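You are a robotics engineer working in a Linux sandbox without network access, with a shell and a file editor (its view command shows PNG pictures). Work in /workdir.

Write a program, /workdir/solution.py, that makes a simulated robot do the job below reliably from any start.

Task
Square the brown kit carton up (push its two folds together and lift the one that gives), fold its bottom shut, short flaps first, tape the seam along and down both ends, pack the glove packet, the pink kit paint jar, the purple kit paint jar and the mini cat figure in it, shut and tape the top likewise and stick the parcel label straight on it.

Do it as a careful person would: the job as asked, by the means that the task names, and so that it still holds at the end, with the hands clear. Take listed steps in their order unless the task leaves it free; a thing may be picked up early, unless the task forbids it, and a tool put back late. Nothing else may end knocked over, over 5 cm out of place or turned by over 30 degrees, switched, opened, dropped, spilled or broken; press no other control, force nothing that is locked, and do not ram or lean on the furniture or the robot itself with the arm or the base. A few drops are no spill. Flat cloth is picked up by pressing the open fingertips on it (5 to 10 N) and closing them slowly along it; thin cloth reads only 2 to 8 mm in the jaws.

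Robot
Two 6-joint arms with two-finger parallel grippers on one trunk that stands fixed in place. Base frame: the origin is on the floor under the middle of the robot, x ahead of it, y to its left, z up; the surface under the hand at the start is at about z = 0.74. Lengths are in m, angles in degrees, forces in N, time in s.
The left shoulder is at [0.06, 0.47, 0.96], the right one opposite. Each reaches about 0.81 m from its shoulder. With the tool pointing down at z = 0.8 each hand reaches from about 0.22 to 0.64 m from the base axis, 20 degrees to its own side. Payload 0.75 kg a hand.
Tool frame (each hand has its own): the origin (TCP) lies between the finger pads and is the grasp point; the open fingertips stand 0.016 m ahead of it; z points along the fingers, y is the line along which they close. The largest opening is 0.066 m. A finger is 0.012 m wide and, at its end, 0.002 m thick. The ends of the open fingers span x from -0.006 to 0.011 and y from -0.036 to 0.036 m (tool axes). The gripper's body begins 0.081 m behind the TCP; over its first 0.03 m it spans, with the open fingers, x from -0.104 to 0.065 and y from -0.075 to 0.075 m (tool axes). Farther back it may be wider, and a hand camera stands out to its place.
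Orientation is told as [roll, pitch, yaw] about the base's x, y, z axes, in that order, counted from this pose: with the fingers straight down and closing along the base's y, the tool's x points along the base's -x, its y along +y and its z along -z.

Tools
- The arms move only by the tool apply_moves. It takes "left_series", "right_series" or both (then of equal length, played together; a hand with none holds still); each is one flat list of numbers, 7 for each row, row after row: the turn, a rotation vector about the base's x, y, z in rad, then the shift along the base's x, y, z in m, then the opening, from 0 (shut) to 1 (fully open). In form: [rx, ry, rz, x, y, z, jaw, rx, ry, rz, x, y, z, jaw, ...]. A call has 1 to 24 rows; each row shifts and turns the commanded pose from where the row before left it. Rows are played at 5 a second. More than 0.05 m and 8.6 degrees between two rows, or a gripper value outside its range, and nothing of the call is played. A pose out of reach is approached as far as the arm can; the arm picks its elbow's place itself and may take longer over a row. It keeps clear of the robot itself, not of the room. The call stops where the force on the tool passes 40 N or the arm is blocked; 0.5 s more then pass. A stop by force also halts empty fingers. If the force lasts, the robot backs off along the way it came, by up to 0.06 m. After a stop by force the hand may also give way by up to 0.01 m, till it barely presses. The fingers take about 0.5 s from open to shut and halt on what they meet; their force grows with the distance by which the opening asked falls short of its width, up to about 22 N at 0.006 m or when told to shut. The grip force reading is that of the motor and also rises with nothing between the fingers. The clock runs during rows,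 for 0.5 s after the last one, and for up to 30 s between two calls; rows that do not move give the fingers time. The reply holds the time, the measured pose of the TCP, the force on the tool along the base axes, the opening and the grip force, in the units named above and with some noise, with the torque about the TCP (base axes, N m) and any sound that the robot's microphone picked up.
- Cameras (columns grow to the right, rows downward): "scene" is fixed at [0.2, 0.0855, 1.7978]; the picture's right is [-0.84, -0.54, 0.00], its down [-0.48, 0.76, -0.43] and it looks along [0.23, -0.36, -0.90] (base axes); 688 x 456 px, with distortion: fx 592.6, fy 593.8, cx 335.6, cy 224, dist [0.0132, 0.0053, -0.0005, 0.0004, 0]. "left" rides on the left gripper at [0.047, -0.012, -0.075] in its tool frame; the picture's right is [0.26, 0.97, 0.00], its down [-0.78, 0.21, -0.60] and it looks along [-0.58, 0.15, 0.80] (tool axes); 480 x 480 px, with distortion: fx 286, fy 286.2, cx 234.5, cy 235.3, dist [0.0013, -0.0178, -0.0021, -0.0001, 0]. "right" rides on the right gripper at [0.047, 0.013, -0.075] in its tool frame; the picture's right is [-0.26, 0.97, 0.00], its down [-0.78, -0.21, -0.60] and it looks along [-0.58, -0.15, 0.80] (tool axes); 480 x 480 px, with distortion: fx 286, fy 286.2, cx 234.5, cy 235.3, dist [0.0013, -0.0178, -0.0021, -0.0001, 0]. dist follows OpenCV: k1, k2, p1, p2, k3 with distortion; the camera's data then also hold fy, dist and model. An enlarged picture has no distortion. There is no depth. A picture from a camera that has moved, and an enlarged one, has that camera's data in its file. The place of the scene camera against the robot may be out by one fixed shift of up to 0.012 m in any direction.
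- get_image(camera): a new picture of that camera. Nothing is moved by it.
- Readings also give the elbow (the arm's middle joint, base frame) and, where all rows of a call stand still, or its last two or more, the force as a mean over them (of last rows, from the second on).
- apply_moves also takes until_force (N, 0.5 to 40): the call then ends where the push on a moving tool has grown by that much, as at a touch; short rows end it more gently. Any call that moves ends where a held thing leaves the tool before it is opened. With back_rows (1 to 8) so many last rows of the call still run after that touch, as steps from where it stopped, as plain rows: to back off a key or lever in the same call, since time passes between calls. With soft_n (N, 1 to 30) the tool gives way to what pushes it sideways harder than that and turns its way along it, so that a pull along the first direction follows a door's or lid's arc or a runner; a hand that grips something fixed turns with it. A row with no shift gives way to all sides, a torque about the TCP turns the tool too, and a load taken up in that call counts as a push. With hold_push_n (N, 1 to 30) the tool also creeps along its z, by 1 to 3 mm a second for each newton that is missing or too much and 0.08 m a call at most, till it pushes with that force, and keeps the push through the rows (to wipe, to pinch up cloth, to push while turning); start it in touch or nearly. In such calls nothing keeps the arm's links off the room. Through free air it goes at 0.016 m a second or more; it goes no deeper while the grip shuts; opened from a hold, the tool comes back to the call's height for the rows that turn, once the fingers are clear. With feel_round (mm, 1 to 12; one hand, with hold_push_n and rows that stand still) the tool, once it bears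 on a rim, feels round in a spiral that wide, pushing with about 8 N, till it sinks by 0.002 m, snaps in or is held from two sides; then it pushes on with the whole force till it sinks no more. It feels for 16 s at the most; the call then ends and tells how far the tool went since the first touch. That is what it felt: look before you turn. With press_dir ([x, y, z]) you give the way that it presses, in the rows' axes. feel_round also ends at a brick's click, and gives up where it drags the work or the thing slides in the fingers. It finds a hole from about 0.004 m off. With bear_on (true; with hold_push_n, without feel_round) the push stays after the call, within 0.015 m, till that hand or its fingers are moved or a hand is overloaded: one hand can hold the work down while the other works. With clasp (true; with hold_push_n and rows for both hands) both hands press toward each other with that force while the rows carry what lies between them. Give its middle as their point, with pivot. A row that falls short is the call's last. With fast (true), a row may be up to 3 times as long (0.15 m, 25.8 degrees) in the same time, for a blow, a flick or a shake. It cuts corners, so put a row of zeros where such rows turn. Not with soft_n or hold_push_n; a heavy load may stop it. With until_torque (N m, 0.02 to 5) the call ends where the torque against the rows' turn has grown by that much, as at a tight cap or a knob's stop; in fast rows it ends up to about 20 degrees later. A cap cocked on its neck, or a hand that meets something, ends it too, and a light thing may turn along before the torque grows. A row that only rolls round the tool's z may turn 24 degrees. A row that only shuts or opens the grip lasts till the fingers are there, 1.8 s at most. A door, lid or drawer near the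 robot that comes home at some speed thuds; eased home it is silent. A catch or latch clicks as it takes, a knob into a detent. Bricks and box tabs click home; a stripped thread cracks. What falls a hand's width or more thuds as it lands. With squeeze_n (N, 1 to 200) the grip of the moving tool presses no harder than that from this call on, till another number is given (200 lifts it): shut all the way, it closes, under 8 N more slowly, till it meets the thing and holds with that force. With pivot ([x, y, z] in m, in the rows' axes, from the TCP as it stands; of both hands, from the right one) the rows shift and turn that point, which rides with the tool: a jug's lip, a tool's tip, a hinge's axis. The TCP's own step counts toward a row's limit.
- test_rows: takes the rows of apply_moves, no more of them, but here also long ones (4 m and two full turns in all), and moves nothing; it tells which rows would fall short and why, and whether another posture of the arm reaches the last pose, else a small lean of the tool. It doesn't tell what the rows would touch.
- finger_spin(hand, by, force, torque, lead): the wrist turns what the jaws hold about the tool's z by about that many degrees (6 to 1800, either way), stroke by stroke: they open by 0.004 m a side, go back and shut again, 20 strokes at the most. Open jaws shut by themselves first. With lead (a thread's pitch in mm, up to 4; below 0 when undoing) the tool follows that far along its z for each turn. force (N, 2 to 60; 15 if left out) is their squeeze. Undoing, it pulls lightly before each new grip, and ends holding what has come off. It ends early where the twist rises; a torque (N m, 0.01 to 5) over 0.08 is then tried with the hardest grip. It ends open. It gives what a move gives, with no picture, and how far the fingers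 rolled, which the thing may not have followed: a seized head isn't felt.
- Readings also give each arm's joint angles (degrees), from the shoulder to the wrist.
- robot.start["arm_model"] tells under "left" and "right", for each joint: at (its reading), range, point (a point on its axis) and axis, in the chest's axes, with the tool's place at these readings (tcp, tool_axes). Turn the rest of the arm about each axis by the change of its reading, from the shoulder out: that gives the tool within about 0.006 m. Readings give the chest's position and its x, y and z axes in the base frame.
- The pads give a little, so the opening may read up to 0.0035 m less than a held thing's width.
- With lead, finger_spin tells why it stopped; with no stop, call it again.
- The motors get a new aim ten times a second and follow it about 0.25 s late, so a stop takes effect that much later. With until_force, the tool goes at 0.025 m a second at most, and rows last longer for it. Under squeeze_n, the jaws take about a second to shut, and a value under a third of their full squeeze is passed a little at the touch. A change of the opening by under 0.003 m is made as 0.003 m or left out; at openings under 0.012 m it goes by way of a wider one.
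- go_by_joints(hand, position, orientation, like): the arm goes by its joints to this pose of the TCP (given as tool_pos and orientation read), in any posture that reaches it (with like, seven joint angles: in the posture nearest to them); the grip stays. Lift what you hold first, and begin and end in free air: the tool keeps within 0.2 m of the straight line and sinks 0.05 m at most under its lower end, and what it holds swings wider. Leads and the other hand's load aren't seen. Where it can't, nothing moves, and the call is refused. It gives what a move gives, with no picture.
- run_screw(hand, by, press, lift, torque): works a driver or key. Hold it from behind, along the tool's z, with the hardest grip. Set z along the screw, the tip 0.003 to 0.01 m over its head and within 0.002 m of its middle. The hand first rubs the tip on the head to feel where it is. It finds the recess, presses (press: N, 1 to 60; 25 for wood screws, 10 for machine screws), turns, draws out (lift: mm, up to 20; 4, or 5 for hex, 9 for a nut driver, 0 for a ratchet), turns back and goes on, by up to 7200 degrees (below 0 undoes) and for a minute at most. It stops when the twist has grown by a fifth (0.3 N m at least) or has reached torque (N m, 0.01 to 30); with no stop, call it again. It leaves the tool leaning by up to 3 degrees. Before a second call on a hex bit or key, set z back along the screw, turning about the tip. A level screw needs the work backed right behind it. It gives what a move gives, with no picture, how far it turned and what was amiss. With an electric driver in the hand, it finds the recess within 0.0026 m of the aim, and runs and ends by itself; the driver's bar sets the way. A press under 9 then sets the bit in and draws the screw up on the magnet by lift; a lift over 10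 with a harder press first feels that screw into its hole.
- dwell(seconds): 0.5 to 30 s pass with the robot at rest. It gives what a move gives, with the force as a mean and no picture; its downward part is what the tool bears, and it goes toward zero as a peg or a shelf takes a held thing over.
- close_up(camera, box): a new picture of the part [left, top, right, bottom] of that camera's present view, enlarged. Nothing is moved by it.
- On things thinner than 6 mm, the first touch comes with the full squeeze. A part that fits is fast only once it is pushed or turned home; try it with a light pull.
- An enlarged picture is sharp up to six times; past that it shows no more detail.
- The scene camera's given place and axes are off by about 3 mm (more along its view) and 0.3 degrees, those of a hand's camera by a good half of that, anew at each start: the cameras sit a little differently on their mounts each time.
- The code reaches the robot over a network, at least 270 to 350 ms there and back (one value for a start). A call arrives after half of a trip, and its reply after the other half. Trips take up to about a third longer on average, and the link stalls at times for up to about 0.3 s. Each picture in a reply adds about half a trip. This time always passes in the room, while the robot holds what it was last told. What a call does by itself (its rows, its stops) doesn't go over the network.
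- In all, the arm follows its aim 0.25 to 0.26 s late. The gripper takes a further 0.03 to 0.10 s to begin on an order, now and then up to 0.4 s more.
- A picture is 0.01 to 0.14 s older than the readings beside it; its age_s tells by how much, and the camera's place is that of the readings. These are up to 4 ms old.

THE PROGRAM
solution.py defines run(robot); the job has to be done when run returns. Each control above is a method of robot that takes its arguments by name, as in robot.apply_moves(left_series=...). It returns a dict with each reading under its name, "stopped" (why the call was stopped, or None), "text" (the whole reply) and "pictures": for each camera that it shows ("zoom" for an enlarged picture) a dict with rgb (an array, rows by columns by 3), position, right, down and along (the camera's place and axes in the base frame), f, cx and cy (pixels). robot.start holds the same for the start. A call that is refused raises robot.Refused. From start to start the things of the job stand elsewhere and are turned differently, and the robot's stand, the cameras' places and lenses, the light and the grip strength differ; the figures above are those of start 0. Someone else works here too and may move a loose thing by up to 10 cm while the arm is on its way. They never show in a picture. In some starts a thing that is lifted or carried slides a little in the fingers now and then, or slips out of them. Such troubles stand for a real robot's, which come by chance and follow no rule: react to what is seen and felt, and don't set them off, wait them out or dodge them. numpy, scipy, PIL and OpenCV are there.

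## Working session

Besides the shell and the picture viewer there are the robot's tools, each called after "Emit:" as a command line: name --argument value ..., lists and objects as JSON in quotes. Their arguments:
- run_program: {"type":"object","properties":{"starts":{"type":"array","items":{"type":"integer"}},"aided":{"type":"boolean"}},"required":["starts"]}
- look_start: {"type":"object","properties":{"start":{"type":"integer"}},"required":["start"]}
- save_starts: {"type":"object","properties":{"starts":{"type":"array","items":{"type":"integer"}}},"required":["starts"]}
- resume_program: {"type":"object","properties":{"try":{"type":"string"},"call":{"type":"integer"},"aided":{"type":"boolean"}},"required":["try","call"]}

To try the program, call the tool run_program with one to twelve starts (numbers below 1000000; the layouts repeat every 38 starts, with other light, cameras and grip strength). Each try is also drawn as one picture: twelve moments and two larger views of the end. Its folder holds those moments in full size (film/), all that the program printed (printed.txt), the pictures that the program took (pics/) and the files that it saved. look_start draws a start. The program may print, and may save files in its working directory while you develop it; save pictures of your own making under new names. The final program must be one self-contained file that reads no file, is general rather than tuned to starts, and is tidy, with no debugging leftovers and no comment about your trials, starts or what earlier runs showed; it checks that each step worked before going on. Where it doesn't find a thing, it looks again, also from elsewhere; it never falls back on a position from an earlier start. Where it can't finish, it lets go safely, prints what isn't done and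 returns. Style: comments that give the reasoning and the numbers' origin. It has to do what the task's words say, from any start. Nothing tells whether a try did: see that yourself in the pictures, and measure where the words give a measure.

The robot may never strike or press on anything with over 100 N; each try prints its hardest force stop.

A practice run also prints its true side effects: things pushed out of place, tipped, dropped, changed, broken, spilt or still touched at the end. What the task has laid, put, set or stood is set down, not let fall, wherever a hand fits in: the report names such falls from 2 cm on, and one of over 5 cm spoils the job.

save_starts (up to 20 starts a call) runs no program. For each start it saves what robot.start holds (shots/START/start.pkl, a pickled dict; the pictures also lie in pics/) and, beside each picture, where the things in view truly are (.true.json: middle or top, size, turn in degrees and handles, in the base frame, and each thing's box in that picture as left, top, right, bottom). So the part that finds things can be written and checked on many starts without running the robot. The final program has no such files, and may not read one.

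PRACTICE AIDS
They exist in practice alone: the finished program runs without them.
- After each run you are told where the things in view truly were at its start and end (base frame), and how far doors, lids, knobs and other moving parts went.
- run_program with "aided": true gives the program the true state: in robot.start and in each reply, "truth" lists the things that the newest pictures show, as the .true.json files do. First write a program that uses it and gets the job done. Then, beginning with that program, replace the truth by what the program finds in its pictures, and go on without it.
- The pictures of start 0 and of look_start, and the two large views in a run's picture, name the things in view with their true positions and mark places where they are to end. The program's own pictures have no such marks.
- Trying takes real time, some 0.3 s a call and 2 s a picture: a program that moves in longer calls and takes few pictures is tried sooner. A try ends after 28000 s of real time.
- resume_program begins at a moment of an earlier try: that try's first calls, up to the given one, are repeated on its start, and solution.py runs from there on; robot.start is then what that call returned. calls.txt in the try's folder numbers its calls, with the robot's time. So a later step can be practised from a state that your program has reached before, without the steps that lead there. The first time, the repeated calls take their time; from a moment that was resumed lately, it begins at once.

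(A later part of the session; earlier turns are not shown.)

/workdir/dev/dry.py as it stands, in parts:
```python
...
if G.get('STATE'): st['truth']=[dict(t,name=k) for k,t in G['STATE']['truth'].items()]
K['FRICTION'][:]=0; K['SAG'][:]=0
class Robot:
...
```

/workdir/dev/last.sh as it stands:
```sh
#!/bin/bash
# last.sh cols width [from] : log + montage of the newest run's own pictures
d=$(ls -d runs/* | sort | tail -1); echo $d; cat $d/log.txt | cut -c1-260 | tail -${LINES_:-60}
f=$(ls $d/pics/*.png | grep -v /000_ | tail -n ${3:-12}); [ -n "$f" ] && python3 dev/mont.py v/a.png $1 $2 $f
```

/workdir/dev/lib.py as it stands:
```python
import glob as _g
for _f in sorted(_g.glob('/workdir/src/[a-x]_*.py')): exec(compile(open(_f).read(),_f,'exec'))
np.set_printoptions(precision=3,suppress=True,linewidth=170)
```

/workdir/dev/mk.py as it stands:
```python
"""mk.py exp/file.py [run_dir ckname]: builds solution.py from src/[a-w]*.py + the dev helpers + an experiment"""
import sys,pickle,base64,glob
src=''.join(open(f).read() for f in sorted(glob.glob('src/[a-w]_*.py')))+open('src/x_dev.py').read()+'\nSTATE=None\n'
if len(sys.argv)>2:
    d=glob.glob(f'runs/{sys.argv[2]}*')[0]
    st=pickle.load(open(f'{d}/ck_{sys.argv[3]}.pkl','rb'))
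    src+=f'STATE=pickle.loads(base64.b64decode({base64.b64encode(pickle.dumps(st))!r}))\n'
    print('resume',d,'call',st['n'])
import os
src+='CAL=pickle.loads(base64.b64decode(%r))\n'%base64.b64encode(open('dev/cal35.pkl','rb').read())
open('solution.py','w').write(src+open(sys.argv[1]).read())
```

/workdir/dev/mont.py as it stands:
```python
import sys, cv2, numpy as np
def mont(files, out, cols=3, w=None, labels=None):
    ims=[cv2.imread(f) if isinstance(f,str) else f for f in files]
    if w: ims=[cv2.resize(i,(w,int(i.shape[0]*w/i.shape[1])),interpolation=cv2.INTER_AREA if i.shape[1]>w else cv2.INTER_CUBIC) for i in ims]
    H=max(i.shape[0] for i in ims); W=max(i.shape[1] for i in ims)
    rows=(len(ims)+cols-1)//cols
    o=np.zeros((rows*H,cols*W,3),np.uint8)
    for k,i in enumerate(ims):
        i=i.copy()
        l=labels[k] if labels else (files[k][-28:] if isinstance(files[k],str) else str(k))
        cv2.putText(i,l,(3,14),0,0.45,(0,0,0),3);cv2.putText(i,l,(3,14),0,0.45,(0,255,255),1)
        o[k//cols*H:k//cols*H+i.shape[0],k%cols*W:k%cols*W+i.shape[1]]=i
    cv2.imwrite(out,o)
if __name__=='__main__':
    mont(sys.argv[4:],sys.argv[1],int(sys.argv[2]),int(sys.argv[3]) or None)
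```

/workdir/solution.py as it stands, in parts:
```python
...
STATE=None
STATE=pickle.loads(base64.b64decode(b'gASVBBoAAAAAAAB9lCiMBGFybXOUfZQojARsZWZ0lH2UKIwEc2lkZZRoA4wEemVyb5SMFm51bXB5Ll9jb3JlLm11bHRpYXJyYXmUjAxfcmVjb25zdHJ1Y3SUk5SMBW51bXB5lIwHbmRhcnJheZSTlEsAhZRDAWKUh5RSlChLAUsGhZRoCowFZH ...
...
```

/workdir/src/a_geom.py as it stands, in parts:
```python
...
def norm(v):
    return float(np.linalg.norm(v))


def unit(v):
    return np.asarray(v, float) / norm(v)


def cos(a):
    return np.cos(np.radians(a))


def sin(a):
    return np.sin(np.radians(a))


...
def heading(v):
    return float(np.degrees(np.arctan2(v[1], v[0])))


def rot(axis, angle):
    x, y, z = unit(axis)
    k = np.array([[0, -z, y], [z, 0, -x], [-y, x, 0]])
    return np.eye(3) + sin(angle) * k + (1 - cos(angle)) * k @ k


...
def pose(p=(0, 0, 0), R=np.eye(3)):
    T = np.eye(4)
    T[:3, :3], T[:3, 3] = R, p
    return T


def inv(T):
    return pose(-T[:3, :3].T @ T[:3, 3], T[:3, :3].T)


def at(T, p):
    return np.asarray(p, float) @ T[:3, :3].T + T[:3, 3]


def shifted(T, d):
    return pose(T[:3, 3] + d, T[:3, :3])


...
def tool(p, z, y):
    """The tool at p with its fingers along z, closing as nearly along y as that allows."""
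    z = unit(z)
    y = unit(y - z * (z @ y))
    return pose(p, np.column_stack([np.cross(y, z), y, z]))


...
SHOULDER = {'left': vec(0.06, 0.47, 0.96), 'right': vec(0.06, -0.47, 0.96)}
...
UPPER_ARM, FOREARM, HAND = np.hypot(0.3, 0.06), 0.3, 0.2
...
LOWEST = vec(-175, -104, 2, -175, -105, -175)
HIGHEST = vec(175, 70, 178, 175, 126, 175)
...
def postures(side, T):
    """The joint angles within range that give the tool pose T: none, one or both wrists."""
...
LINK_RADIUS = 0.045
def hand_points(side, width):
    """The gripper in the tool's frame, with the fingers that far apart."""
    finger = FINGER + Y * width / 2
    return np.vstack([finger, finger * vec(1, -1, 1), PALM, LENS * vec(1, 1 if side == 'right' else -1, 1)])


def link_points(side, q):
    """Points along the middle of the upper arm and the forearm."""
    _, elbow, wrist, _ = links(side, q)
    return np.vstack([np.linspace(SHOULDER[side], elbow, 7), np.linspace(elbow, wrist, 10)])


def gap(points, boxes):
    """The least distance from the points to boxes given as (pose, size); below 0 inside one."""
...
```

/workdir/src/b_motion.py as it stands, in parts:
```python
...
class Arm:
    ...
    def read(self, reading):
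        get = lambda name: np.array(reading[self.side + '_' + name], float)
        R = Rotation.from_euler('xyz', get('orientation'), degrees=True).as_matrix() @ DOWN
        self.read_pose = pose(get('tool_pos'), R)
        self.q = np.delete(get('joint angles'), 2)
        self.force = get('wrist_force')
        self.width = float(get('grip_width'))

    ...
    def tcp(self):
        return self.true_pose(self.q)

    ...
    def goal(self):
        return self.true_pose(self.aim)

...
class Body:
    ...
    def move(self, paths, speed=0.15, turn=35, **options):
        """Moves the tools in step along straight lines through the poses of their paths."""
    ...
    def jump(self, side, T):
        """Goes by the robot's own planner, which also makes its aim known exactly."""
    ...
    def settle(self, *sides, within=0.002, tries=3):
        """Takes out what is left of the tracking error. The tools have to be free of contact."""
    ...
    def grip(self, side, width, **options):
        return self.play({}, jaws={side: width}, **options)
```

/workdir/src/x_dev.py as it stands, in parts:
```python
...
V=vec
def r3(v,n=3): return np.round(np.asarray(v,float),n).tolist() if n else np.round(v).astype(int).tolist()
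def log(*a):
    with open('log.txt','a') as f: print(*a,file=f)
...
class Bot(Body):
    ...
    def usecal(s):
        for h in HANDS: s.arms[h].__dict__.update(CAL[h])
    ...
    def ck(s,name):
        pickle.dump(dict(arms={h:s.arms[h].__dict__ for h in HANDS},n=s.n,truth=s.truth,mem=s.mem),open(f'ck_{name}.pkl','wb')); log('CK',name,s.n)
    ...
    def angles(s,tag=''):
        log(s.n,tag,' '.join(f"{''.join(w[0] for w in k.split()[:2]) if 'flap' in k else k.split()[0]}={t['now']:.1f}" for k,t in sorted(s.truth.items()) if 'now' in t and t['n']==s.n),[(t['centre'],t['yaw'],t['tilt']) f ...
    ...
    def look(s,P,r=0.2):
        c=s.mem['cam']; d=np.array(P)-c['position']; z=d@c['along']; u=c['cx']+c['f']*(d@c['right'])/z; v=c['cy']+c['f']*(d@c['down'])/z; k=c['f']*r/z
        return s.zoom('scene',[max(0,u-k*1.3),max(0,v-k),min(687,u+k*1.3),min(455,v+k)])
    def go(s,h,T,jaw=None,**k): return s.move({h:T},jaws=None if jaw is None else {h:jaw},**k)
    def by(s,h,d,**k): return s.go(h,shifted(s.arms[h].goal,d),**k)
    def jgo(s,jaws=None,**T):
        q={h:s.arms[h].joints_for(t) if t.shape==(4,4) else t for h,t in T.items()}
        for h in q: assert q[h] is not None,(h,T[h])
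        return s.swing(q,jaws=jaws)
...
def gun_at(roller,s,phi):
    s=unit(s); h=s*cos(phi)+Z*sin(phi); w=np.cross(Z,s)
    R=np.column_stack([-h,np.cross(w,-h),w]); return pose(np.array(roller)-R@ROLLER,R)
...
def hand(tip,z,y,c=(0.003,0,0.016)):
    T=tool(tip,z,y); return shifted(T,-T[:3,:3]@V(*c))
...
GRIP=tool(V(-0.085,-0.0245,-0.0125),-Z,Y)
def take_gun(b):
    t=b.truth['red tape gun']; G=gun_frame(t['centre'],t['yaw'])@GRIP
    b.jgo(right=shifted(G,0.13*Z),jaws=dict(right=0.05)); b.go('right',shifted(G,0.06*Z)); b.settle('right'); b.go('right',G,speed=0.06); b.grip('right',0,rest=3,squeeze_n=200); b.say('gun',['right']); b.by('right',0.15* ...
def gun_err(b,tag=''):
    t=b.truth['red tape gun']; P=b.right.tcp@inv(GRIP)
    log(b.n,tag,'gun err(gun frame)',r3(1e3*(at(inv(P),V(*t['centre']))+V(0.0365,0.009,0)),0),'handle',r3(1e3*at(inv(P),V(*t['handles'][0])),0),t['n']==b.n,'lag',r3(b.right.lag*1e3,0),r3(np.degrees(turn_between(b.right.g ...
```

Emit:
resume_program --try "015_start35" --call 25 --aided true

```text
start 35: the program ran to its end; ended at 116 s after 32 calls; force stops 0; side effects: pk gun is still touched; picture: runs/042_start35/film.png
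truly, at the start (base frame, m): brown kit carton middle [0.474, -0.105, 0.742], turned -90.0 degrees; glove packet middle [0.44, 0.348, 0.753], turned 91.0 degrees; brown kit carton inside top [0.429, -0.105, 0.818], turned -90.0 degrees; kit paint jar middle [0.566, 0.042, 0.765], turned 7.0 degrees; kit paint jar middle [0.497, 0.235, 0.765], turned 35.0 degrees; mini cat figure middle [0.352, 0.304, 0.778], turned -99.0 degrees; parcel label middle [0.594, 0.195, 0.815], turned -90.0 degrees; brown kit carton left bottom flap middle [0.389, -0.07, 0.748], turned to 0.0 degrees (shut 90.0, open 0.0); brown kit carton front bottom flap middle [0.385, -0.105, 0.742], turned to 0.0 degrees (shut 90.0, open 0.0); label feeder middle [0.62, 0.195, 0.777], turned -90.0 degrees; brown kit carton back bottom flap middle [0.385, -0.255, 0.751], turned to 0.0 degrees (shut 90.0, open 0.0); brown kit carton left wall middle [0.474, -0.07, 0.748], turned to 2.0 degrees (shut 90.0, open 0.0); brown kit carton back wall middle [0.474, -0.255, 0.751], turned to 178.0 degrees (shut 90.0, open 0.0); brown kit carton left top flap middle [0.559, -0.07, 0.748], turned to 0.0 degrees (shut 90.0, open 0.0)
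truly, at the end (base frame, m): brown kit carton middle [0.474, -0.105, 0.742], turned -90.0 degrees; glove packet middle [0.44, 0.348, 0.753], turned 91.0 degrees; brown kit carton inside top [0.429, -0.105, 0.818], turned -90.0 degrees; kit paint jar middle [0.566, 0.042, 0.765], turned 7.0 degrees; kit paint jar middle [0.497, 0.235, 0.765], turned 35.0 degrees; mini cat figure middle [0.352, 0.304, 0.778], turned -99.0 degrees; parcel label middle [0.594, 0.195, 0.815], turned -90.0 degrees; red tape gun middle [0.309, -0.373, 1.007], turned 51.0 degrees; brown kit carton right bottom flap middle [0.389, -0.29, 0.744], turned to -0.0 degrees (shut 90.0, open 0.0); brown kit carton back bottom flap middle [0.385, -0.255, 0.751], turned to 0.4 degrees (shut 90.0, open 0.0); brown kit carton right wall middle [0.474, -0.29, 0.744], turned to 2.0 degrees (shut 90.0, open 0.0); brown kit carton back wall middle [0.474, -0.255, 0.751], turned to 178.0 degrees (shut 90.0, open 0.0); label feeder middle [0.62, 0.195, 0.777], turned -90.0 degrees; brown kit carton front bottom flap middle [0.385, -0.105, 0.742], turned to 0.0 degrees (shut 90.0, open 0.0); brown kit carton back top flap middle [0.563, -0.255, 0.751], turned to 0.4 degrees (shut 90.0, open 0.0); brown kit carton left bottom flap middle [0.389, -0.07, 0.748], turned to 0.4 degrees (shut 90.0, open 0.0)
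truly, parts that move: brown kit carton left bottom flap turns from 90 (shut) to 0 (open) degrees: 0 at the start, 0 to 0.4 on the way, 0.4 at the end; brown kit carton front bottom flap turns from 90 (shut) to 0 (open) degrees: 0 at the start, 0 to 0 on the way, 0 at the end; brown kit carton back bottom flap turns from 90 (shut) to 0 (open) degrees: 0 at the start, 0 to 0.5 on the way, 0.4 at the end; brown kit carton left wall turns from 90 (shut) to 0 (open) degrees: 2 at the start, 2 to 2 on the way, 2 at the end; brown kit carton back wall turns from 90 (shut) to 0 (open) degrees: 178 at the start, 178 to 178 on the way, 178 at the end; brown kit carton left top flap turns from 90 (shut) to 0 (open) degrees: 0 at the start, 0 to 0 on the way, 0 at the end; brown kit carton front top flap turns from 90 (shut) to 0 (open) degrees: 0 at the start, 0 to 0 on the way, 0 at the end; brown kit carton back top flap turns from 90 (shut) to 0 (open) degrees: 0 at the start, 0 to 0.4 on the way, 0.4 at the end
```

```bash
cd /workdir; dev/last.sh 2 600 4
```

```text
runs/042_start35
33 gun r [0.442, -0.555, 0.758] lag [-1, -5, 2] [0, 0, 0] F [-2, -5, 11] w 0.0197 q [-11, 30, 111, -4, 40, -25]
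34 lifted gun err(gun frame) [4, 3, -28] handle [-113, -22, 20] True lag [-1, 1, -8] [1, 1, 0] w 0.0193
CK gun 34
35 upright gun err(gun frame) [7, 2, -27] handle [-110, -24, 21] True lag [2, -1, -6] [-1, 1, 0] w 0.0193
CK up 35
39 down40 gun err(gun frame) [7, 2, -27] handle [-111, -23, 22] True lag [3, -1, 4] [0, -1, 0] w 0.0192
40 rolled gun err(gun frame) [7, 3, -27] handle [-110, -23, 21] True lag [1, 0, 4] [0, -1, 0] w 0.0192
41 up gun err(gun frame) [6, 3, -27] handle [-111, -22, 21] True lag [1, 0, 1] [1, 0, 0] w 0.0192
41  bb=0.0 bt=0.0 back=178.0 fb=0.0 ft=0.0 lb=0.4 lt=0.0 left=2.0 [([0.474, -0.105, 0.742], -90.0, 0)]
46 down90 gun err(gun frame) [6, 2, -27] handle [-111, -22, 22] True lag [-1, 0, 7] [1, 1, 0] w 0.0192
47 rolled gun err(gun frame) [6, 2, -27] handle [-110, -23, 22] True lag [1, 1, 7] [1, 0, 0] w 0.0192
48 up gun err(gun frame) [7, 2, -27] handle [-111, -23, 21] True lag [-1, 0, -3] [0, 1, 0] w 0.0192
48  bb=0.5 bt=0.0 back=178.0 fb=0.0 ft=0.0 lb=0.4 lt=0.0 left=2.0 [([0.474, -0.105, 0.742], -90.0, 0)]
52 down125 gun err(gun frame) [7, 2, -26] handle [-110, -23, 22] True lag [4, -1, 8] [1, 0, 0] w 0.0192
53 rolled gun err(gun frame) [7, 3, -26] handle [-110, -21, 22] True lag [5, 0, 8] [1, 0, -1] w 0.0192
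54 up gun err(gun frame) [6, 2, -26] handle [-110, -22, 23] True lag [3, 1, -7] [0, 1, 0] w 0.0192
54  bb=0.4 bt=0.4 back=178.0 fb=0.0 ft=0.0 lt=0.0 left=2.0 rt=0.0 [([0.474, -0.105, 0.742], -90.0, 0)]
```

View /workdir/v/a.png

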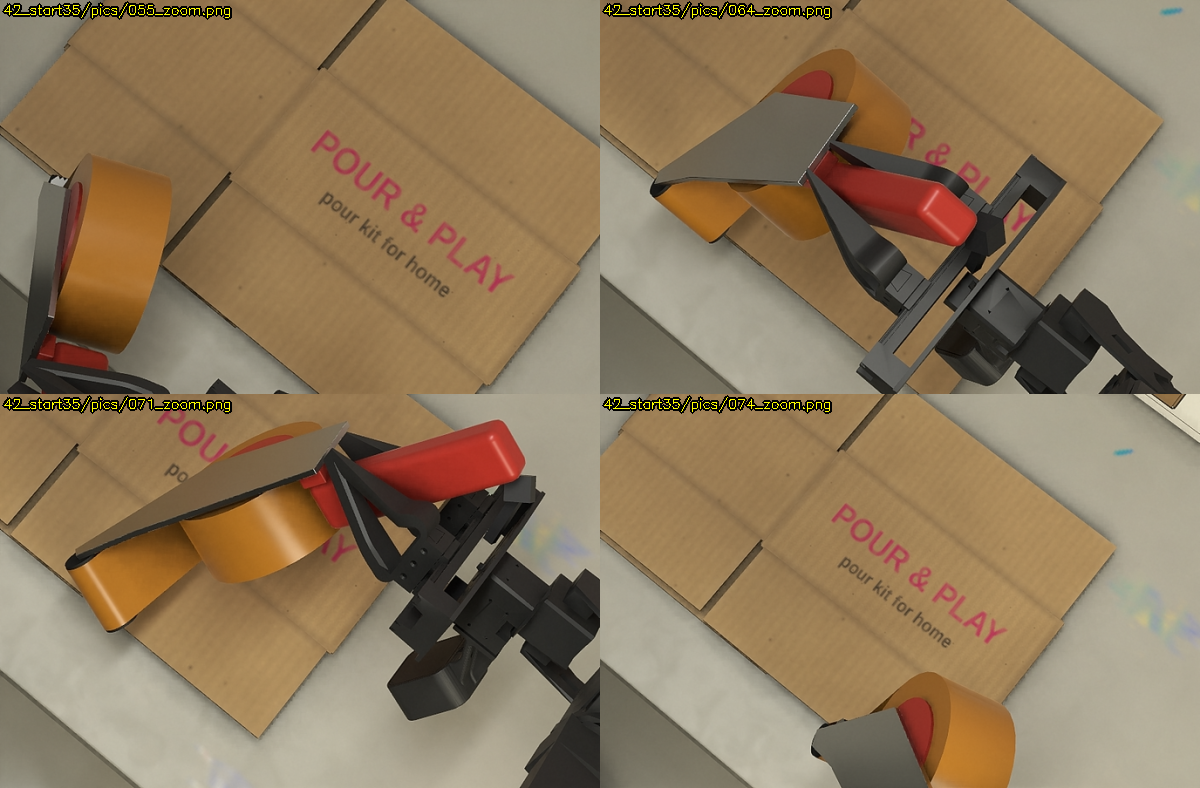

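```bash
cd /workdir
sed -i 's/^GRIP=.*/GRIP=tool(V(-0.085,-0.0245,-0.008),X*sin(31)-Z*cos(31),Y)/' src/x_dev.py
cat > exp/e18.py <<'E'
def run(robot):
    b=Bot(robot,STATE); b.usecal()
    b.jump('left',tool((0.3,0.25,1.05),-Z,Y)); b.jump('right',tool((0.35,-0.35,1.05),-Z,Y))
    take_gun(b); gun_err(b,'lifted'); b.ck('gun')
    P=lambda x,y,h,phi: gun_at(V(x,y,0.7522+0.012+h),-X,phi)@GRIP
    b.jgo(right=P(0.52,-0.25,0.08,45)); gun_err(b,'upright'); b.ck('up')
    for x,y,phi in ((0.56,-0.19,30),(0.47,-0.255,80),(0.42,-0.32,125)):
        b.go('right',P(x,y,0.03,phi)); b.settle('right'); b.go('right',P(x,y,-0.012,phi),speed=0.04); gun_err(b,f'down{phi}')
        b.go('right',P(x-0.06,y,-0.012,phi),speed=0.04); gun_err(b,'rolled'); b.go('right',P(x-0.1,y,0.05,phi),speed=0.05); gun_err(b,'up'); b.angles(); b.look((x-0.04,y,0.78),0.13)
    b.go('right',P(0.33,-0.4,0.1,60)); b.look((0.46,-0.25,0.78),0.15)
E
python3 dev/mk.py exp/e18.py 015 cal; python3 dev/dry.py 35
```

```text
resume runs/015_start35 call 25
dry ok 25 calls 136 rows 0 bad
```

Emit:
resume_program --try "015_start35" --call 25 --aided true

```text
start 35: the program ran to its end; ended at 114 s after 33 calls; force stops 0; side effects: pk gun is still touched; picture: runs/043_start35/film.png
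truly, at the start (base frame, m): brown kit carton middle [0.474, -0.105, 0.742], turned -90.0 degrees; glove packet middle [0.44, 0.348, 0.753], turned 91.0 degrees; brown kit carton inside top [0.429, -0.105, 0.818], turned -90.0 degrees; kit paint jar middle [0.566, 0.042, 0.765], turned 7.0 degrees; kit paint jar middle [0.497, 0.235, 0.765], turned 35.0 degrees; mini cat figure middle [0.352, 0.304, 0.778], turned -99.0 degrees; parcel label middle [0.594, 0.195, 0.815], turned -90.0 degrees; brown kit carton left bottom flap middle [0.389, -0.07, 0.748], turned to 0.0 degrees (shut 90.0, open 0.0); brown kit carton front bottom flap middle [0.385, -0.105, 0.742], turned to 0.0 degrees (shut 90.0, open 0.0); label feeder middle [0.62, 0.195, 0.777], turned -90.0 degrees; brown kit carton back bottom flap middle [0.385, -0.255, 0.751], turned to 0.0 degrees (shut 90.0, open 0.0); brown kit carton left wall middle [0.474, -0.07, 0.748], turned to 2.0 degrees (shut 90.0, open 0.0); brown kit carton back wall middle [0.474, -0.255, 0.751], turned to 178.0 degrees (shut 90.0, open 0.0); brown kit carton left top flap middle [0.559, -0.07, 0.748], turned to 0.0 degrees (shut 90.0, open 0.0)
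truly, at the end (base frame, m): brown kit carton middle [0.474, -0.105, 0.742], turned -90.0 degrees; glove packet middle [0.44, 0.348, 0.753], turned 91.0 degrees; brown kit carton inside top [0.429, -0.105, 0.818], turned -90.0 degrees; kit paint jar middle [0.566, 0.042, 0.765], turned 7.0 degrees; kit paint jar middle [0.497, 0.235, 0.765], turned 35.0 degrees; mini cat figure middle [0.352, 0.304, 0.778], turned -99.0 degrees; parcel label middle [0.594, 0.195, 0.815], turned -90.0 degrees; red tape gun middle [0.304, -0.4, 1.012], turned 3.0 degrees; brown kit carton back bottom flap middle [0.385, -0.255, 0.751], turned to 0.4 degrees (shut 90.0, open 0.0); brown kit carton back wall middle [0.474, -0.255, 0.751], turned to 178.0 degrees (shut 90.0, open 0.0); label feeder middle [0.62, 0.195, 0.777], turned -90.0 degrees; brown kit carton front bottom flap middle [0.385, -0.105, 0.742], turned to -0.0 degrees (shut 90.0, open 0.0); brown kit carton back top flap middle [0.563, -0.255, 0.751], turned to 0.4 degrees (shut 90.0, open 0.0); brown kit carton left bottom flap middle [0.389, -0.07, 0.748], turned to 0.0 degrees (shut 90.0, open 0.0)
truly, parts that move: brown kit carton left bottom flap turns from 90 (shut) to 0 (open) degrees: 0 at the start, 0 to 0 on the way, 0 at the end; brown kit carton front bottom flap turns from 90 (shut) to 0 (open) degrees: 0 at the start, 0 to 0 on the way, -0 at the end; brown kit carton back bottom flap turns from 90 (shut) to 0 (open) degrees: 0 at the start, 0 to 0.4 on the way, 0.4 at the end; brown kit carton left wall turns from 90 (shut) to 0 (open) degrees: 2 at the start, 2 to 2 on the way, 2 at the end; brown kit carton back wall turns from 90 (shut) to 0 (open) degrees: 178 at the start, 178 to 178 on the way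, 178 at the end; brown kit carton left top flap turns from 90 (shut) to 0 (open) degrees: 0 at the start, 0 to 0 on the way, 0 at the end; brown kit carton right bottom flap turns from 90 (shut) to 0 (open) degrees: -0 at the start, -0 to -0 on the way, -0 at the end; brown kit carton right wall turns from 90 (shut) to 0 (open) degrees: 2 at the start, 2 to 2 on the way, 2 at the end
```

```bash
cd /workdir; dev/last.sh 2 600 4
```

```text
runs/043_start35
34 gun r [0.445, -0.55, 0.76] lag [2, 0, -1] [0, 0, 0] F [-4, 0, 3] w 0.0218 q [-17, 25, 132, 107, 16, -138]
35 lifted gun err(gun frame) [-2, 3, -2] handle [-132, -24, 2] True lag [0, 4, -5] [0, 1, 1] w 0.0218
CK gun 35
36 upright gun err(gun frame) [0, 2, 0] handle [-130, -25, 5] True lag [1, 1, -6] [0, 1, -1] w 0.0218
CK up 36
41 down30 gun err(gun frame) [0, 3, -1] handle [-130, -24, 4] True lag [1, 1, 5] [0, -1, -1] w 0.0218
42 rolled gun err(gun frame) [1, 3, -1] handle [-129, -25, 4] True lag [1, 0, 5] [0, -2, 0] w 0.0218
43 up gun err(gun frame) [0, 2, -1] handle [-130, -25, 4] True lag [-1, -1, 1] [0, 0, 0] w 0.0218
43  bb=0.0 bt=0.5 back=178.0 fb=-0.0 ft=0.0 lb=0.0 left=2.0 rb=-0.0 right=2.0 []
47 down80 gun err(gun frame) [0, 1, 1] handle [-130, -25, 3] True lag [2, 2, 11] [1, -1, -1] w 0.0218
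48 rolled gun err(gun frame) [-1, 1, 1] handle [-130, -24, 2] True lag [3, 3, 10] [1, -2, 0] w 0.0218
49 up gun err(gun frame) [-1, 2, 1] handle [-130, -24, 2] True lag [-2, 1, -2] [0, 0, 0] w 0.0218
49  bb=0.4 bt=0.4 back=178.0 fb=-0.0 lb=0.0 rb=0.0 rt=0.0 right=2.0 [([0.474, -0.105, 0.742], -90.0, 0)]
53 down125 gun err(gun frame) [0, 0, 2] handle [-131, -22, 2] True lag [-1, -1, 2] [0, 1, -1] w 0.0218
54 rolled gun err(gun frame) [-1, 0, 3] handle [-131, -22, 2] True lag [0, 1, -2] [0, 2, -1] w 0.0218
55 up gun err(gun frame) [-1, 1, 2] handle [-130, -22, 4] True lag [0, 0, -6] [0, 1, 0] w 0.0218
55  bb=0.4 bt=0.4 back=178.0 fb=-0.0 ft=0.0 rb=-0.0 rt=0.0 right=2.0 [([0.474, -0.105, 0.742], -90.0, 0)]
```

View /workdir/v/a.png

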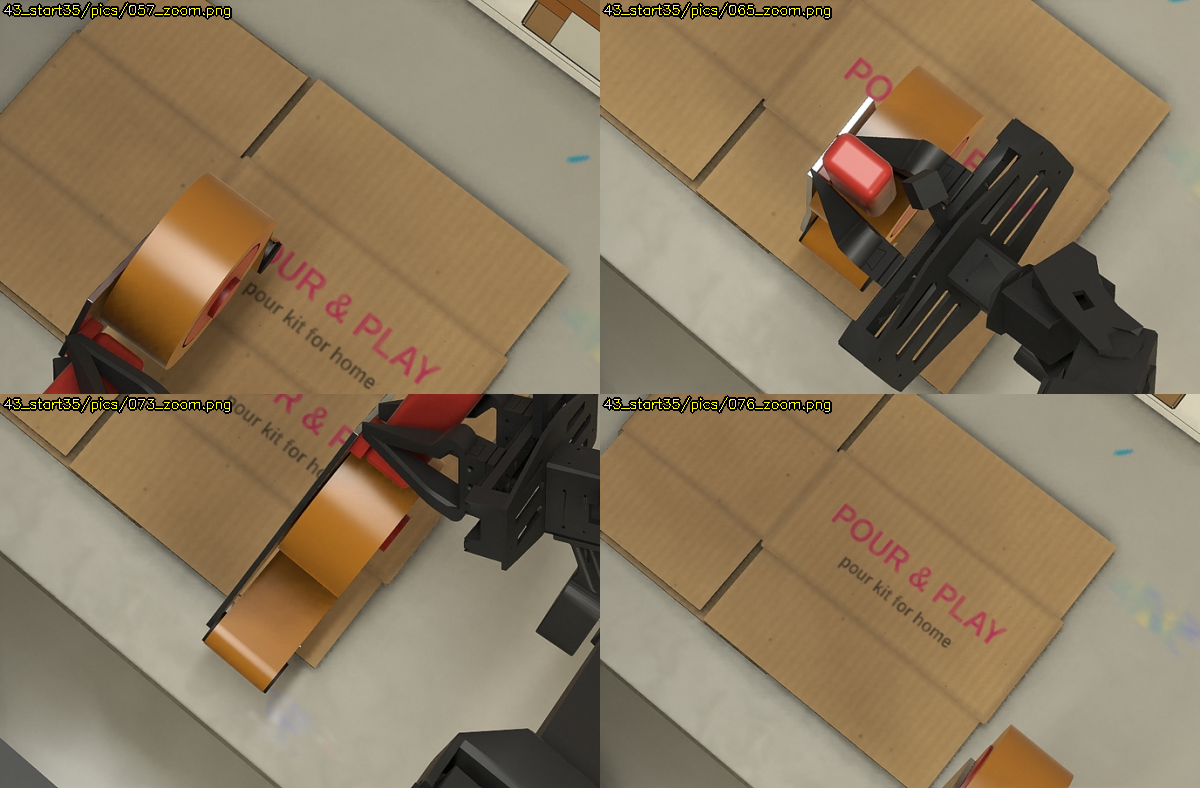

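```bash
cd /workdir
cat > src/d_carton.py <<'E'
# ---------------------------------------------------------------- the carton
# Sizes between the creases, which lie on the inner faces of the board.

LENGTH, WIDTH, HEIGHT, FLAP, BOARD = 0.22, 0.15, 0.102, 0.076, 0.0035
SIDES = {'near': (X, LENGTH, WIDTH), 'far': (-X, LENGTH, WIDTH), 'left': (-Y, WIDTH, LENGTH), 'right': (Y, WIDTH, LENGTH)}


class Box:
    """The carton as it stands. Its frame lies in the middle between the creases of the long
    upper flaps; x runs along the seam, from the far end to the near one, and z is up."""

    def __init__(self, frame):
        self.frame = frame
        self.flaps = dict.fromkeys(SIDES, 0.0)  # 0 is upright, 90 is shut

    def hinge(self, name, angle):
        """A flap's frame: x along its crease, y out of its outer face, z to its free edge."""
        out, span, _ = SIDES[name]
        along = np.cross(out, Z)
        # The short flaps are creased one board lower, so that the long ones lie on them.
        middle = out * span / 2 - Z * (BOARD if span == LENGTH else 0)
        return self.frame @ pose(middle, rot(along, angle) @ np.column_stack([along, out, Z]))

    def on_flap(self, name, angle, radius, along=0.0, off=0.0):
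        return at(self.hinge(name, angle), (along, BOARD + off, radius))

    def parts(self, without=()):
        """The walls and flaps as boxes, for the check of room."""
        boxes = []
        for name, (_, _, breadth) in SIDES.items():
            boxes.append((self.hinge(name, 0) @ pose((0, BOARD / 2, -0.09)), (breadth, BOARD, 0.18)))
            if name not in without:
                middle = pose((0, BOARD / 2, FLAP / 2))
                boxes.append((self.hinge(name, self.flaps[name]) @ middle, (breadth - 2 * BOARD, BOARD, FLAP)))
        return boxes


E
cat > dev/design.py <<'E'
exec(open('/workdir/dev/lib.py').read())
from scipy.spatial import cKDTree
from scipy.optimize import differential_evolution
def margin(side,T,near=None):
    """best posture and its margin in 'mm-like' units"""
    best=(-1,None)
    w=norm(T[:3,3]-HAND*T[:3,2]-SHOULDER[side])
    for q in postures(side,T):
        if near is not None and q[4]*near<0: continue
        m=min(0.59-w,(np.minimum(q-LOWEST,HIGHEST-q)).min()*0.002,(abs(q[4])-10)*0.002)
        if m>best[0]: best=(m,q)
    return best if best[1] is not None else (min(0.59-w,-0.02),None)
def pts(side,T,w): return at(T,hand_points(side,w))
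def apart(TL,wl,TR,wr):
    a,b=pts('left',TL,wl),pts('right',TR,wr); d=cKDTree(a).query(b)[0].min()
    ql,qr=margin('left',TL)[1],margin('right',TR)[1]
    if ql is not None: d=min(d,cKDTree(link_points('left',ql)).query(b)[0].min()-LINK_RADIUS)
    if qr is not None: d=min(d,cKDTree(link_points('right',qr)).query(a)[0].min()-LINK_RADIUS)
    return d
def lean(tip,h,a,yh,K=np.eye(4),c=(0.003,0,0.016)):
    """tool whose wrist lies toward heading h, leaning a; y toward heading yh (headings in frame K)"""
    R=K[:3,:3]; z=-(Z*cos(a)+rot(Z,h)@X*sin(a)); return hand(tip,R@z,R@rot(Z,yh)@X,c)
E
cat > /tmp/d1.py <<'E'
exec(open('/workdir/dev/design.py').read())
import sys
K=pose(V(0.42,-0.16,0.917),rot(Z,155)); bx=Box(K)
print('left flap at',bx.on_flap('left',0,0.04),'near',bx.on_flap('near',0,0.04))
# left hold: pinch of left flap bent out by g, along offset s, in-plane lean l
def Lp(g,s,l,sg):
    F=bx.hinge('left',-g); return F@hand(V(s,BOARD/2,0.045),-Z*cos(l)+X*sin(l),Y*sg)
for sg in (1,-1):
  for g,s,l in ((30,0,0),(45,0,0),(45,0,25),(45,0,-25),(60,0,0),(60,0,25)):
    L=Lp(g,s,l,sg); bx.flaps.update(left=-g,near=0,far=0,right=-4); m,q=margin('left',L)
    print(sg,g,s,l,round(m,3),None if q is None else q.round(),'gap',round(gap(pts('left',L,0.05),bx.parts(['left'])),3))
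L=Lp(50,0,0,1); bx.flaps['left']=-50
for name in ('near','far'):
    res=[]
    for h in range(0,360,45):
      for a in (0,12,24):
        if a==0 and h: continue
        for yh in range(0,360,45):
          for al in (-0.025,0,0.025):
            g=d=m=1
            for th,r in ((0,0.055),(45,0.055),(90,0.045),(130,0.035)):
                bx.flaps[name]=th; R=lean(bx.on_flap(name,th,r,al),h,a,yh,K); P=pts('right',R,0)
                m=min(m,margin('right',R)[0])
                if m<0.005: break
                g=min(g,gap(P,bx.parts([name])),gap(P[np.linalg.norm(P-R[:3,3],axis=1)>0.07],bx.parts())+0.005)
                if g<0.003: break
                d=min(d,apart(L,0.004,R,0))
            res.append((round(min(m*2,g,d/1.5),3),h,a,yh,al,round(m,3),round(g,3),round(d,3)))
    bx.flaps[name]=90
    print(name); [print(r) for r in sorted(res)[::-1][:8]]
E
time python3 /tmp/d1.py
```

```text
left flap at [ 0.453 -0.089  0.957] near [ 0.317 -0.112  0.954]
1 30 0 0 -0.068 None gap 0.049
1 45 0 0 -0.042 None gap 0.049
1 45 0 25 0.043 [44. 40. 62. 43. 43.  6.] gap 0.047
1 45 0 -25 -0.129 None gap 0.047
1 60 0 0 -0.023 None gap 0.049
1 60 0 25 0.058 [ 40.  41.  71.  73.  43. -17.] gap 0.047
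-1 30 0 0 -0.062 None gap 0.049
-1 45 0 0 -0.036 None gap 0.049
-1 45 0 25 0.048 [  44.   39.   64. -136.  -42.    5.] gap 0.047
-1 45 0 -25 -0.124 None gap 0.047
-1 60 0 0 -0.02 None gap 0.049
-1 60 0 25 0.06 [  40.   40.   72. -106.  -42.  -18.] gap 0.047
near
(np.float64(0.024), 225, 24, 180, -0.025, np.float64(0.017), np.float64(0.024), np.float64(0.054))
(np.float64(0.024), 180, 24, 135, 0.025, np.float64(0.033), np.float64(0.024), np.float64(0.049))
(np.float64(0.022), 225, 24, 180, 0, np.float64(0.014), np.float64(0.024), np.float64(0.034))
(np.float64(0.022), 225, 12, 180, 0.025, np.float64(0.014), np.float64(0.022), np.float64(0.038))
(np.float64(0.022), 225, 12, 180, 0, np.float64(0.016), np.float64(0.022), np.float64(0.056))
(np.float64(0.022), 180, 24, 90, 0.025, 0.051, np.float64(0.025), np.float64(0.033))
(np.float64(0.022), 180, 12, 90, 0.025, 0.061, np.float64(0.022), np.float64(0.044))
(np.float64(0.022), 135, 12, 0, 0.025, 0.089, np.float64(0.022), np.float64(0.034))
far
(np.float64(0.024), 315, 24, 180, 0.025, 0.023, np.float64(0.024), np.float64(0.061))
(np.float64(0.023), 0, 24, 225, -0.025, 0.042, np.float64(0.024), np.float64(0.035))
(np.float64(0.022), 0, 24, 315, 0, 0.059, np.float64(0.022), np.float64(0.04))
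(np.float64(0.022), 0, 12, 270, -0.025, 0.016, np.float64(0.022), np.float64(0.039))
(np.float64(0.021), 0, 24, 270, -0.025, 0.04, np.float64(0.025), np.float64(0.031))
(np.float64(0.02), 315, 24, 315, 0.025, 0.018, np.float64(0.02), np.float64(0.039))
(np.float64(0.02), 315, 12, 180, 0.025, 0.028, np.float64(0.02), np.float64(0.09))
(np.float64(0.02), 0, 12, 45, 0, 0.037, np.float64(0.02), np.float64(0.037))
real	0m5.663s
user	0m5.723s
sys	0m0.060s
```

```bash
cd /workdir; cat > /tmp/d1.py <<'E'
exec(open('/workdir/dev/design.py').read())
K=pose(V(0.41,-0.16,0.917),rot(Z,155)); bx=Box(K)
def Lp(g,s,l,sg):
    F=bx.hinge('left',-g); return F@hand(V(s,BOARD/2,0.05),-Z*cos(l)+X*sin(l),Y*sg)
print(bx.hinge('left',0)[:3,0])
def ev(p,sg,name,show=False):
    g0,s,l,h,a,yh,al=p
    L=Lp(g0,s,l,sg); bx.flaps.update(left=-g0,near=0 if name=='near' else 90,far=0,right=-4)
    ml=margin('left',L)[0]; gl=gap(pts('left',L,0.04),bx.parts(['left']))
    g=d=m=1
    for th,r in ((0,0.055),(45,0.055),(90,0.045),(130,0.035)):
        bx.flaps[name]=th; R=lean(bx.on_flap(name,th,r,al),h,a,yh,K); P=pts('right',R,0)
        m=min(m,margin('right',R)[0]); g=min(g,gap(P,bx.parts([name])),gap(P[np.linalg.norm(P-R[:3,3],axis=1)>0.07],bx.parts())+0.005); d=min(d,apart(L,0.004,R,0))
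    if show: return r3((ml,gl,m,g,d))
    return min(ml,gl,m,g*1.3,d/1.5)
for g0,s,l in ((15,0,40),(15,-0.03,35),(15,-0.05,30),(30,0,35),(30,-0.03,30),(30,-0.05,25),(45,-0.02,25)):
  for sg in (1,-1):
    print(g0,s,l,sg,[ev((g0,s,l,*p),sg,n,1) for n,p in (('near',(135,12,0,0.02)),('near',(160,18,90,0.02)),('far',(10,20,315,0)),('far',(45,18,0,0)))])
E
time python3 /tmp/d1.py
```

```text
[ 0.906 -0.423  0.   ]
15 0 40 1 [[0.032, 0.015, 0.098, 0.022, -0.006], [0.032, 0.015, 0.088, 0.01, 0.001], [0.032, 0.049, 0.068, 0.015, 0.018], [0.032, 0.049, 0.08, -0.002, 0.038]]
15 0 40 -1 [[0.036, 0.026, 0.098, 0.022, -0.006], [0.036, 0.026, 0.088, 0.01, 0.001], [0.036, 0.05, 0.068, 0.015, 0.02], [0.036, 0.05, 0.08, -0.002, 0.043]]
15 -0.03 35 1 [[0.042, 0.024, 0.098, 0.022, 0.002], [0.042, 0.024, 0.088, 0.01, 0.001], [0.042, 0.05, 0.068, 0.015, 0.035], [0.042, 0.05, 0.08, -0.002, 0.051]]
15 -0.03 35 -1 [[0.046, 0.029, 0.098, 0.022, 0.002], [0.046, 0.029, 0.088, 0.01, 0.001], [0.046, 0.05, 0.068, 0.015, 0.037], [0.046, 0.05, 0.08, -0.002, 0.062]]
15 -0.05 30 1 [[0.043, 0.025, 0.098, 0.022, 0.002], [0.043, 0.025, 0.088, 0.01, 0.001], [0.043, 0.05, 0.068, 0.015, 0.045], [0.043, 0.05, 0.08, -0.002, 0.054]]
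15 -0.05 30 -1 [[0.048, 0.019, 0.098, 0.022, 0.001], [0.048, 0.019, 0.088, 0.01, 0.001], [0.048, 0.05, 0.068, 0.015, 0.048], [0.048, 0.05, 0.08, -0.002, 0.074]]
30 0 35 1 [[0.05, 0.035, 0.098, 0.022, 0.002], [0.05, 0.035, 0.088, 0.014, 0.003], [0.05, 0.049, 0.068, 0.015, 0.037], [0.05, 0.049, 0.08, -0.002, 0.046]]
30 0 35 -1 [[0.048, 0.043, 0.098, 0.022, 0.003], [0.048, 0.043, 0.088, 0.014, 0.001], [0.048, 0.049, 0.068, 0.015, 0.037], [0.048, 0.049, 0.08, -0.002, 0.051]]
30 -0.03 30 1 [[0.057, 0.042, 0.098, 0.022, 0.003], [0.057, 0.042, 0.088, 0.014, 0.001], [0.057, 0.049, 0.068, 0.015, 0.05], [0.057, 0.049, 0.08, -0.002, 0.065]]
30 -0.03 30 -1 [[0.044, 0.038, 0.098, 0.022, 0.002], [0.044, 0.038, 0.088, 0.014, 0.003], [0.044, 0.05, 0.068, 0.015, 0.052], [0.044, 0.05, 0.08, -0.002, 0.071]]
30 -0.05 25 1 [[0.064, 0.035, 0.098, 0.022, 0.001], [0.064, 0.035, 0.088, 0.014, 0.002], [0.064, 0.05, 0.068, 0.015, 0.062], [0.064, 0.05, 0.08, -0.002, 0.077]]
30 -0.05 25 -1 [[0.039, 0.03, 0.098, 0.022, 0.001], [0.039, 0.03, 0.088, 0.014, 0.003], [0.039, 0.05, 0.068, 0.015, 0.063], [0.039, 0.05, 0.08, -0.002, 0.084]]
45 -0.02 25 1 [[0.059, 0.049, 0.098, 0.022, 0.016], [0.059, 0.049, 0.088, 0.014, 0.035], [0.059, 0.049, 0.068, 0.015, 0.059], [0.059, 0.049, 0.08, -0.002, 0.076]]
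45 -0.02 25 -1 [[0.057, 0.05, 0.098, 0.022, 0.014], [0.057, 0.05, 0.088, 0.014, 0.03], [0.057, 0.05, 0.068, 0.015, 0.059], [0.057, 0.05, 0.08, -0.002, 0.079]]
real	0m0.931s
user	0m1.085s
sys	0m0.048s
```

```bash
cd /workdir; cat >> src/x_dev.py <<'E'
def lean(tip,h,a,yh,K=np.eye(4),c=(0.003,0,0.016)):
    R=K[:3,:3]; z=-(Z*cos(a)+rot(Z,h)@X*sin(a)); return hand(tip,R@z,R@rot(Z,yh)@X,c)
def true_rim(b,name='front bottom flap',side='left'):
    t=b.truth[name]; a=unit(V(*t['axis'])*V(1,1,0)); inward=np.cross(a,Z); y=inward if side=='left' else -inward
    if t['n']!=b.n: log('stale',name,t['n'],b.n)
    return pose(V(*t['pivot'])+0.075*inward,np.column_stack([np.cross(y,Z),y,Z]))
E
cat > exp/e19.py <<'E'
def run(robot):
    b=Bot(robot,STATE); C=V(0.41,-0.16,0.9)
    def W(tag): log(tag,'L',r3(b.left.lag*1e3,0),'R',r3(b.right.lag*1e3,0)); b.angles()
    bx=Box(pose(V(0.41,-0.16,0.917),rot(Z,155)))
    def Rp(g,s=0): return bx.hinge('right',-g)@hand(V(s,BOARD/2,0.022),-Z-0.5*X,-Y*SG)
    def Lp(g,s=-0.02,l=30,r=0.045): return bx.hinge('left',-g)@hand(V(s,BOARD/2,r),-Z*cos(l)+X*sin(l),-Y)
    SG=1 if Rp.__code__ and (bx.hinge('right',0)[:3,1]@(rot(Z,-115)@b.right.tcp[:3,1]))<0 else -1
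    b.go('right',shifted(Rp(0,-0.015),0.05*Z)); b.settle('right'); b.go('right',Rp(0,-0.015),speed=0.04); W('down'); b.look(C,0.25)
    K=true_rim(b); log(r3(K[:3,3]),heading(K[:3,0])); L=Box(K).hinge('left',-12)@inv(bx.hinge('left',-12))@Lp(12,l=38)
    b.jgo(left=shifted(L,-0.07*L[:3,2]),jaws=dict(left=0.04)); b.settle('left'); b.go('left',L); b.settle('left'); b.grip('left',0,rest=3); W('hold'); b.ck('both')
    b.move(dict(left=[Lp(25,l=38),Lp(40,l=38),Lp(55,l=38)],right=[Rp(15),Rp(30,0.015),Rp(45,0.015)]),speed=0.05); W('out'); b.look(C,0.25)
    b.go('right',Rp(20,0)); W('back'); b.grip('right',0.04,rest=2); b.by('right',-0.07*b.right.goal[:3,2]); W('free'); b.ck('hold')
    bx=Box(true_rim(b))
    for name,o,al in (('near',(160,18,90),0.0),('far',(10,20,315),0)):
        R=lambda th,off=0: lean(bx.on_flap(name,th,np.interp(th,(45,90,130),(0.055,0.045,0.035)),al,off),*o,bx.frame)
        def to(*ths,out=0): b.move(dict(right=[R(t,out) for t in ths]),speed=0.06); W(f'{name}{ths[-1]}')
        b.go('right',shifted(R(0,0.03),0.06*Z),jaw=0); b.go('right',R(0,0.025)); b.settle('right')
        to(0,15); to(30,45); to(60,75,90); to(105,120); to(135); b.look(C,0.25); b.by('right',0.1*Z); W('up'); b.ck(name)
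E
python3 dev/mk.py exp/e19.py 039 air; python3 dev/dry.py 35
```

```text
resume runs/039_start35 call 125Traceback (most recent call last):
  File "/workdir/dev/dry.py", line 39, in <module>
    r=Robot(); G['run'](r); print('dry ok',r.n,'calls',r.rows,'rows',r.bad,'bad')
               ~~~~~~~~^^^
  File "solution.py", line 593, in run
    b.jgo(left=shifted(L,-0.07*L[:3,2]),jaws=dict(left=0.04)); b.settle('left'); b.go('left',L); b.settle('left'); b.grip('left',0,rest=3); W('hold'); b.ck('both')
    ~~~~~^^^^^^^^^^^^^^^^^^^^^^^^^^^^^^^^^^^^^^^^^^^^^^^^^^^^
  File "solution.py", line 529, in jgo
    for h in q: assert q[h] is not None,(h,T[h])
                       ^^^^^^^^^^^^^^^^
AssertionError: ('left', array([[-0.1749692 ,  0.97639167,  0.12666916,  0.30978129],
       [ 0.77892975,  0.0585835 ,  0.62436882, -0.26465948],
       [ 0.60220779,  0.20791169, -0.77079083,  1.06813418],
       [ 0.        ,  0.        ,  0.        ,  1.        ]]))
```

```bash
cd /workdir; python3 - <<'E'
s=open('dev/dry.py').read()
s=s.replace("K['FRICTION'][:]=0;","G['DRY']=True\nK['FRICTION'][:]=0;")
open('dev/dry.py','w').write(s)
s=open('src/x_dev.py').read()
s=s.replace("def true_rim(b,name='front bottom flap',side='left'):\n","DRY=False\ndef true_rim(b,name='front bottom flap',side='left'):\n    if DRY: return pose(V(0.41,-0.16,0.917),rot(Z,155))\n")
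open('src/x_dev.py','w').write(s)
E
python3 dev/mk.py exp/e19.py 039 air; python3 dev/dry.py 35
```

```text
resume runs/039_start35 call 125Traceback (most recent call last):
  File "/workdir/dev/dry.py", line 40, in <module>
    r=Robot(); G['run'](r); print('dry ok',r.n,'calls',r.rows,'rows',r.bad,'bad')
               ~~~~~~~~^^^
  File "solution.py", line 596, in run
    b.move(dict(left=[Lp(25,l=38),Lp(40,l=38),Lp(55,l=38)],right=[Rp(15),Rp(30,0.015),Rp(45,0.015)]),speed=0.05); W('out'); b.look(C,0.25)
    ~~~~~~^^^^^^^^^^^^^^^^^^^^^^^^^^^^^^^^^^^^^^^^^^^^^^^^^^^^^^^^^^^^^^^^^^^^^^^^^^^^^^^^^^^^^^^^^^^^^^^^^^^^^^
  File "solution.py", line 310, in move
    raise Trouble(f'the {side} hand cannot reach {np.round(T[:3, 3], 2)}')
Trouble: the left hand cannot reach [ 0.43 -0.04  0.95]
```

```bash
cd /workdir; cat > /tmp/d2.py <<'E'
exec(open('/workdir/dev/design.py').read())
K=pose(V(0.41,-0.16,0.917),rot(Z,155)); bx=Box(K)
for sg in (1,-1):
  for g,l in ((12,38),(12,30),(25,30),(40,30),(55,30),(55,38)):
    L=bx.hinge('left',-g)@hand(V(-0.02,BOARD/2,0.045),-Z*cos(l)+X*sin(l),Y*sg)
    print(sg,g,l,[r3(q,0) for q in postures('left',L)],round(margin('left',L)[0],3))
E
python3 /tmp/d2.py; grep -c . /tmp/dry/log.txt
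```

```text
1 12 38 [[60, 37, 59, -17, 47, 47], [60, 37, 59, 163, -47, -133]] 0.036
1 12 30 [[58, 42, 47, -8, 60, 38], [58, 42, 47, 172, -60, -142]] 0.013
1 25 30 [[53, 36, 62, 7, 44, 32], [53, 36, 62, -173, -44, -148]] 0.043
1 40 30 [[48, 32, 74, 36, 33, 11], [48, 32, 74, -144, -33, -169]] 0.045
1 55 30 [[44, 33, 83, 74, 32, -21], [44, 33, 83, -106, -32, 159]] 0.044
1 55 38 [[46, 30, 89, 91, 22, -36], [46, 30, 89, -89, -22, 144]] 0.024
-1 12 38 [[60, 36, 61, -18, 46, -132], [60, 36, 61, 162, -46, 48]] 0.041
-1 12 30 [[58, 41, 50, -8, 58, -141], [58, 41, 50, 172, -58, 39]] 0.018
-1 25 30 [[54, 35, 64, 7, 43, -148], [54, 35, 64, -173, -43, 32]] 0.047
-1 40 30 [[49, 32, 76, 36, 32, -169], [49, 32, 76, -144, -32, 11]] 0.043
-1 55 30 [[44, 32, 84, 76, 31, 158], [44, 32, 84, -104, -31, -22]] 0.043
-1 55 38 [[47, 30, 90, 93, 22, 142], [47, 30, 90, -87, -22, -38]] 0.023
6
```

```bash
cd /workdir; sed -i 's/-Z\*cos(l)+X\*sin(l),-Y)/-Z*cos(l)+X*sin(l),Y)/; s/Lp(25,l=38),Lp(40,l=38),Lp(55,l=38)/Lp(25,l=35),Lp(40,l=35),Lp(52,l=35)/; s/Lp(12,l=38)/Lp(12,l=35)/' exp/e19.py; python3 dev/mk.py exp/e19.py 039 air; python3 dev/dry.py 35
```

```text
resume runs/039_start35 call 125
call 7 right BAD [0.351, -0.237, 0.942] from [46, -12, 140, -68, 16, 135] to [45, -12, 144, -100, 12, 169]
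call 9 right BAD [0.356, -0.238, 0.943] from [45, -12, 144, -100, 12, 169] to [46, -11, 139, -63, 16, 129]
dry ok 31 calls 154 rows 2 bad
```

```bash
cd /workdir; sed -i "s/right=\[Rp(15),Rp(30,0.015),Rp(45,0.015)\]/right=[Rp(5),Rp(10,0.015),Rp(15,0.02)]/; s/b.go('right',Rp(20,0)); W('back'); //" exp/e19.py; python3 dev/mk.py exp/e19.py 039 air; python3 dev/dry.py 35
```

```text
resume runs/039_start35 call 125
dry ok 30 calls 148 rows 0 bad
```

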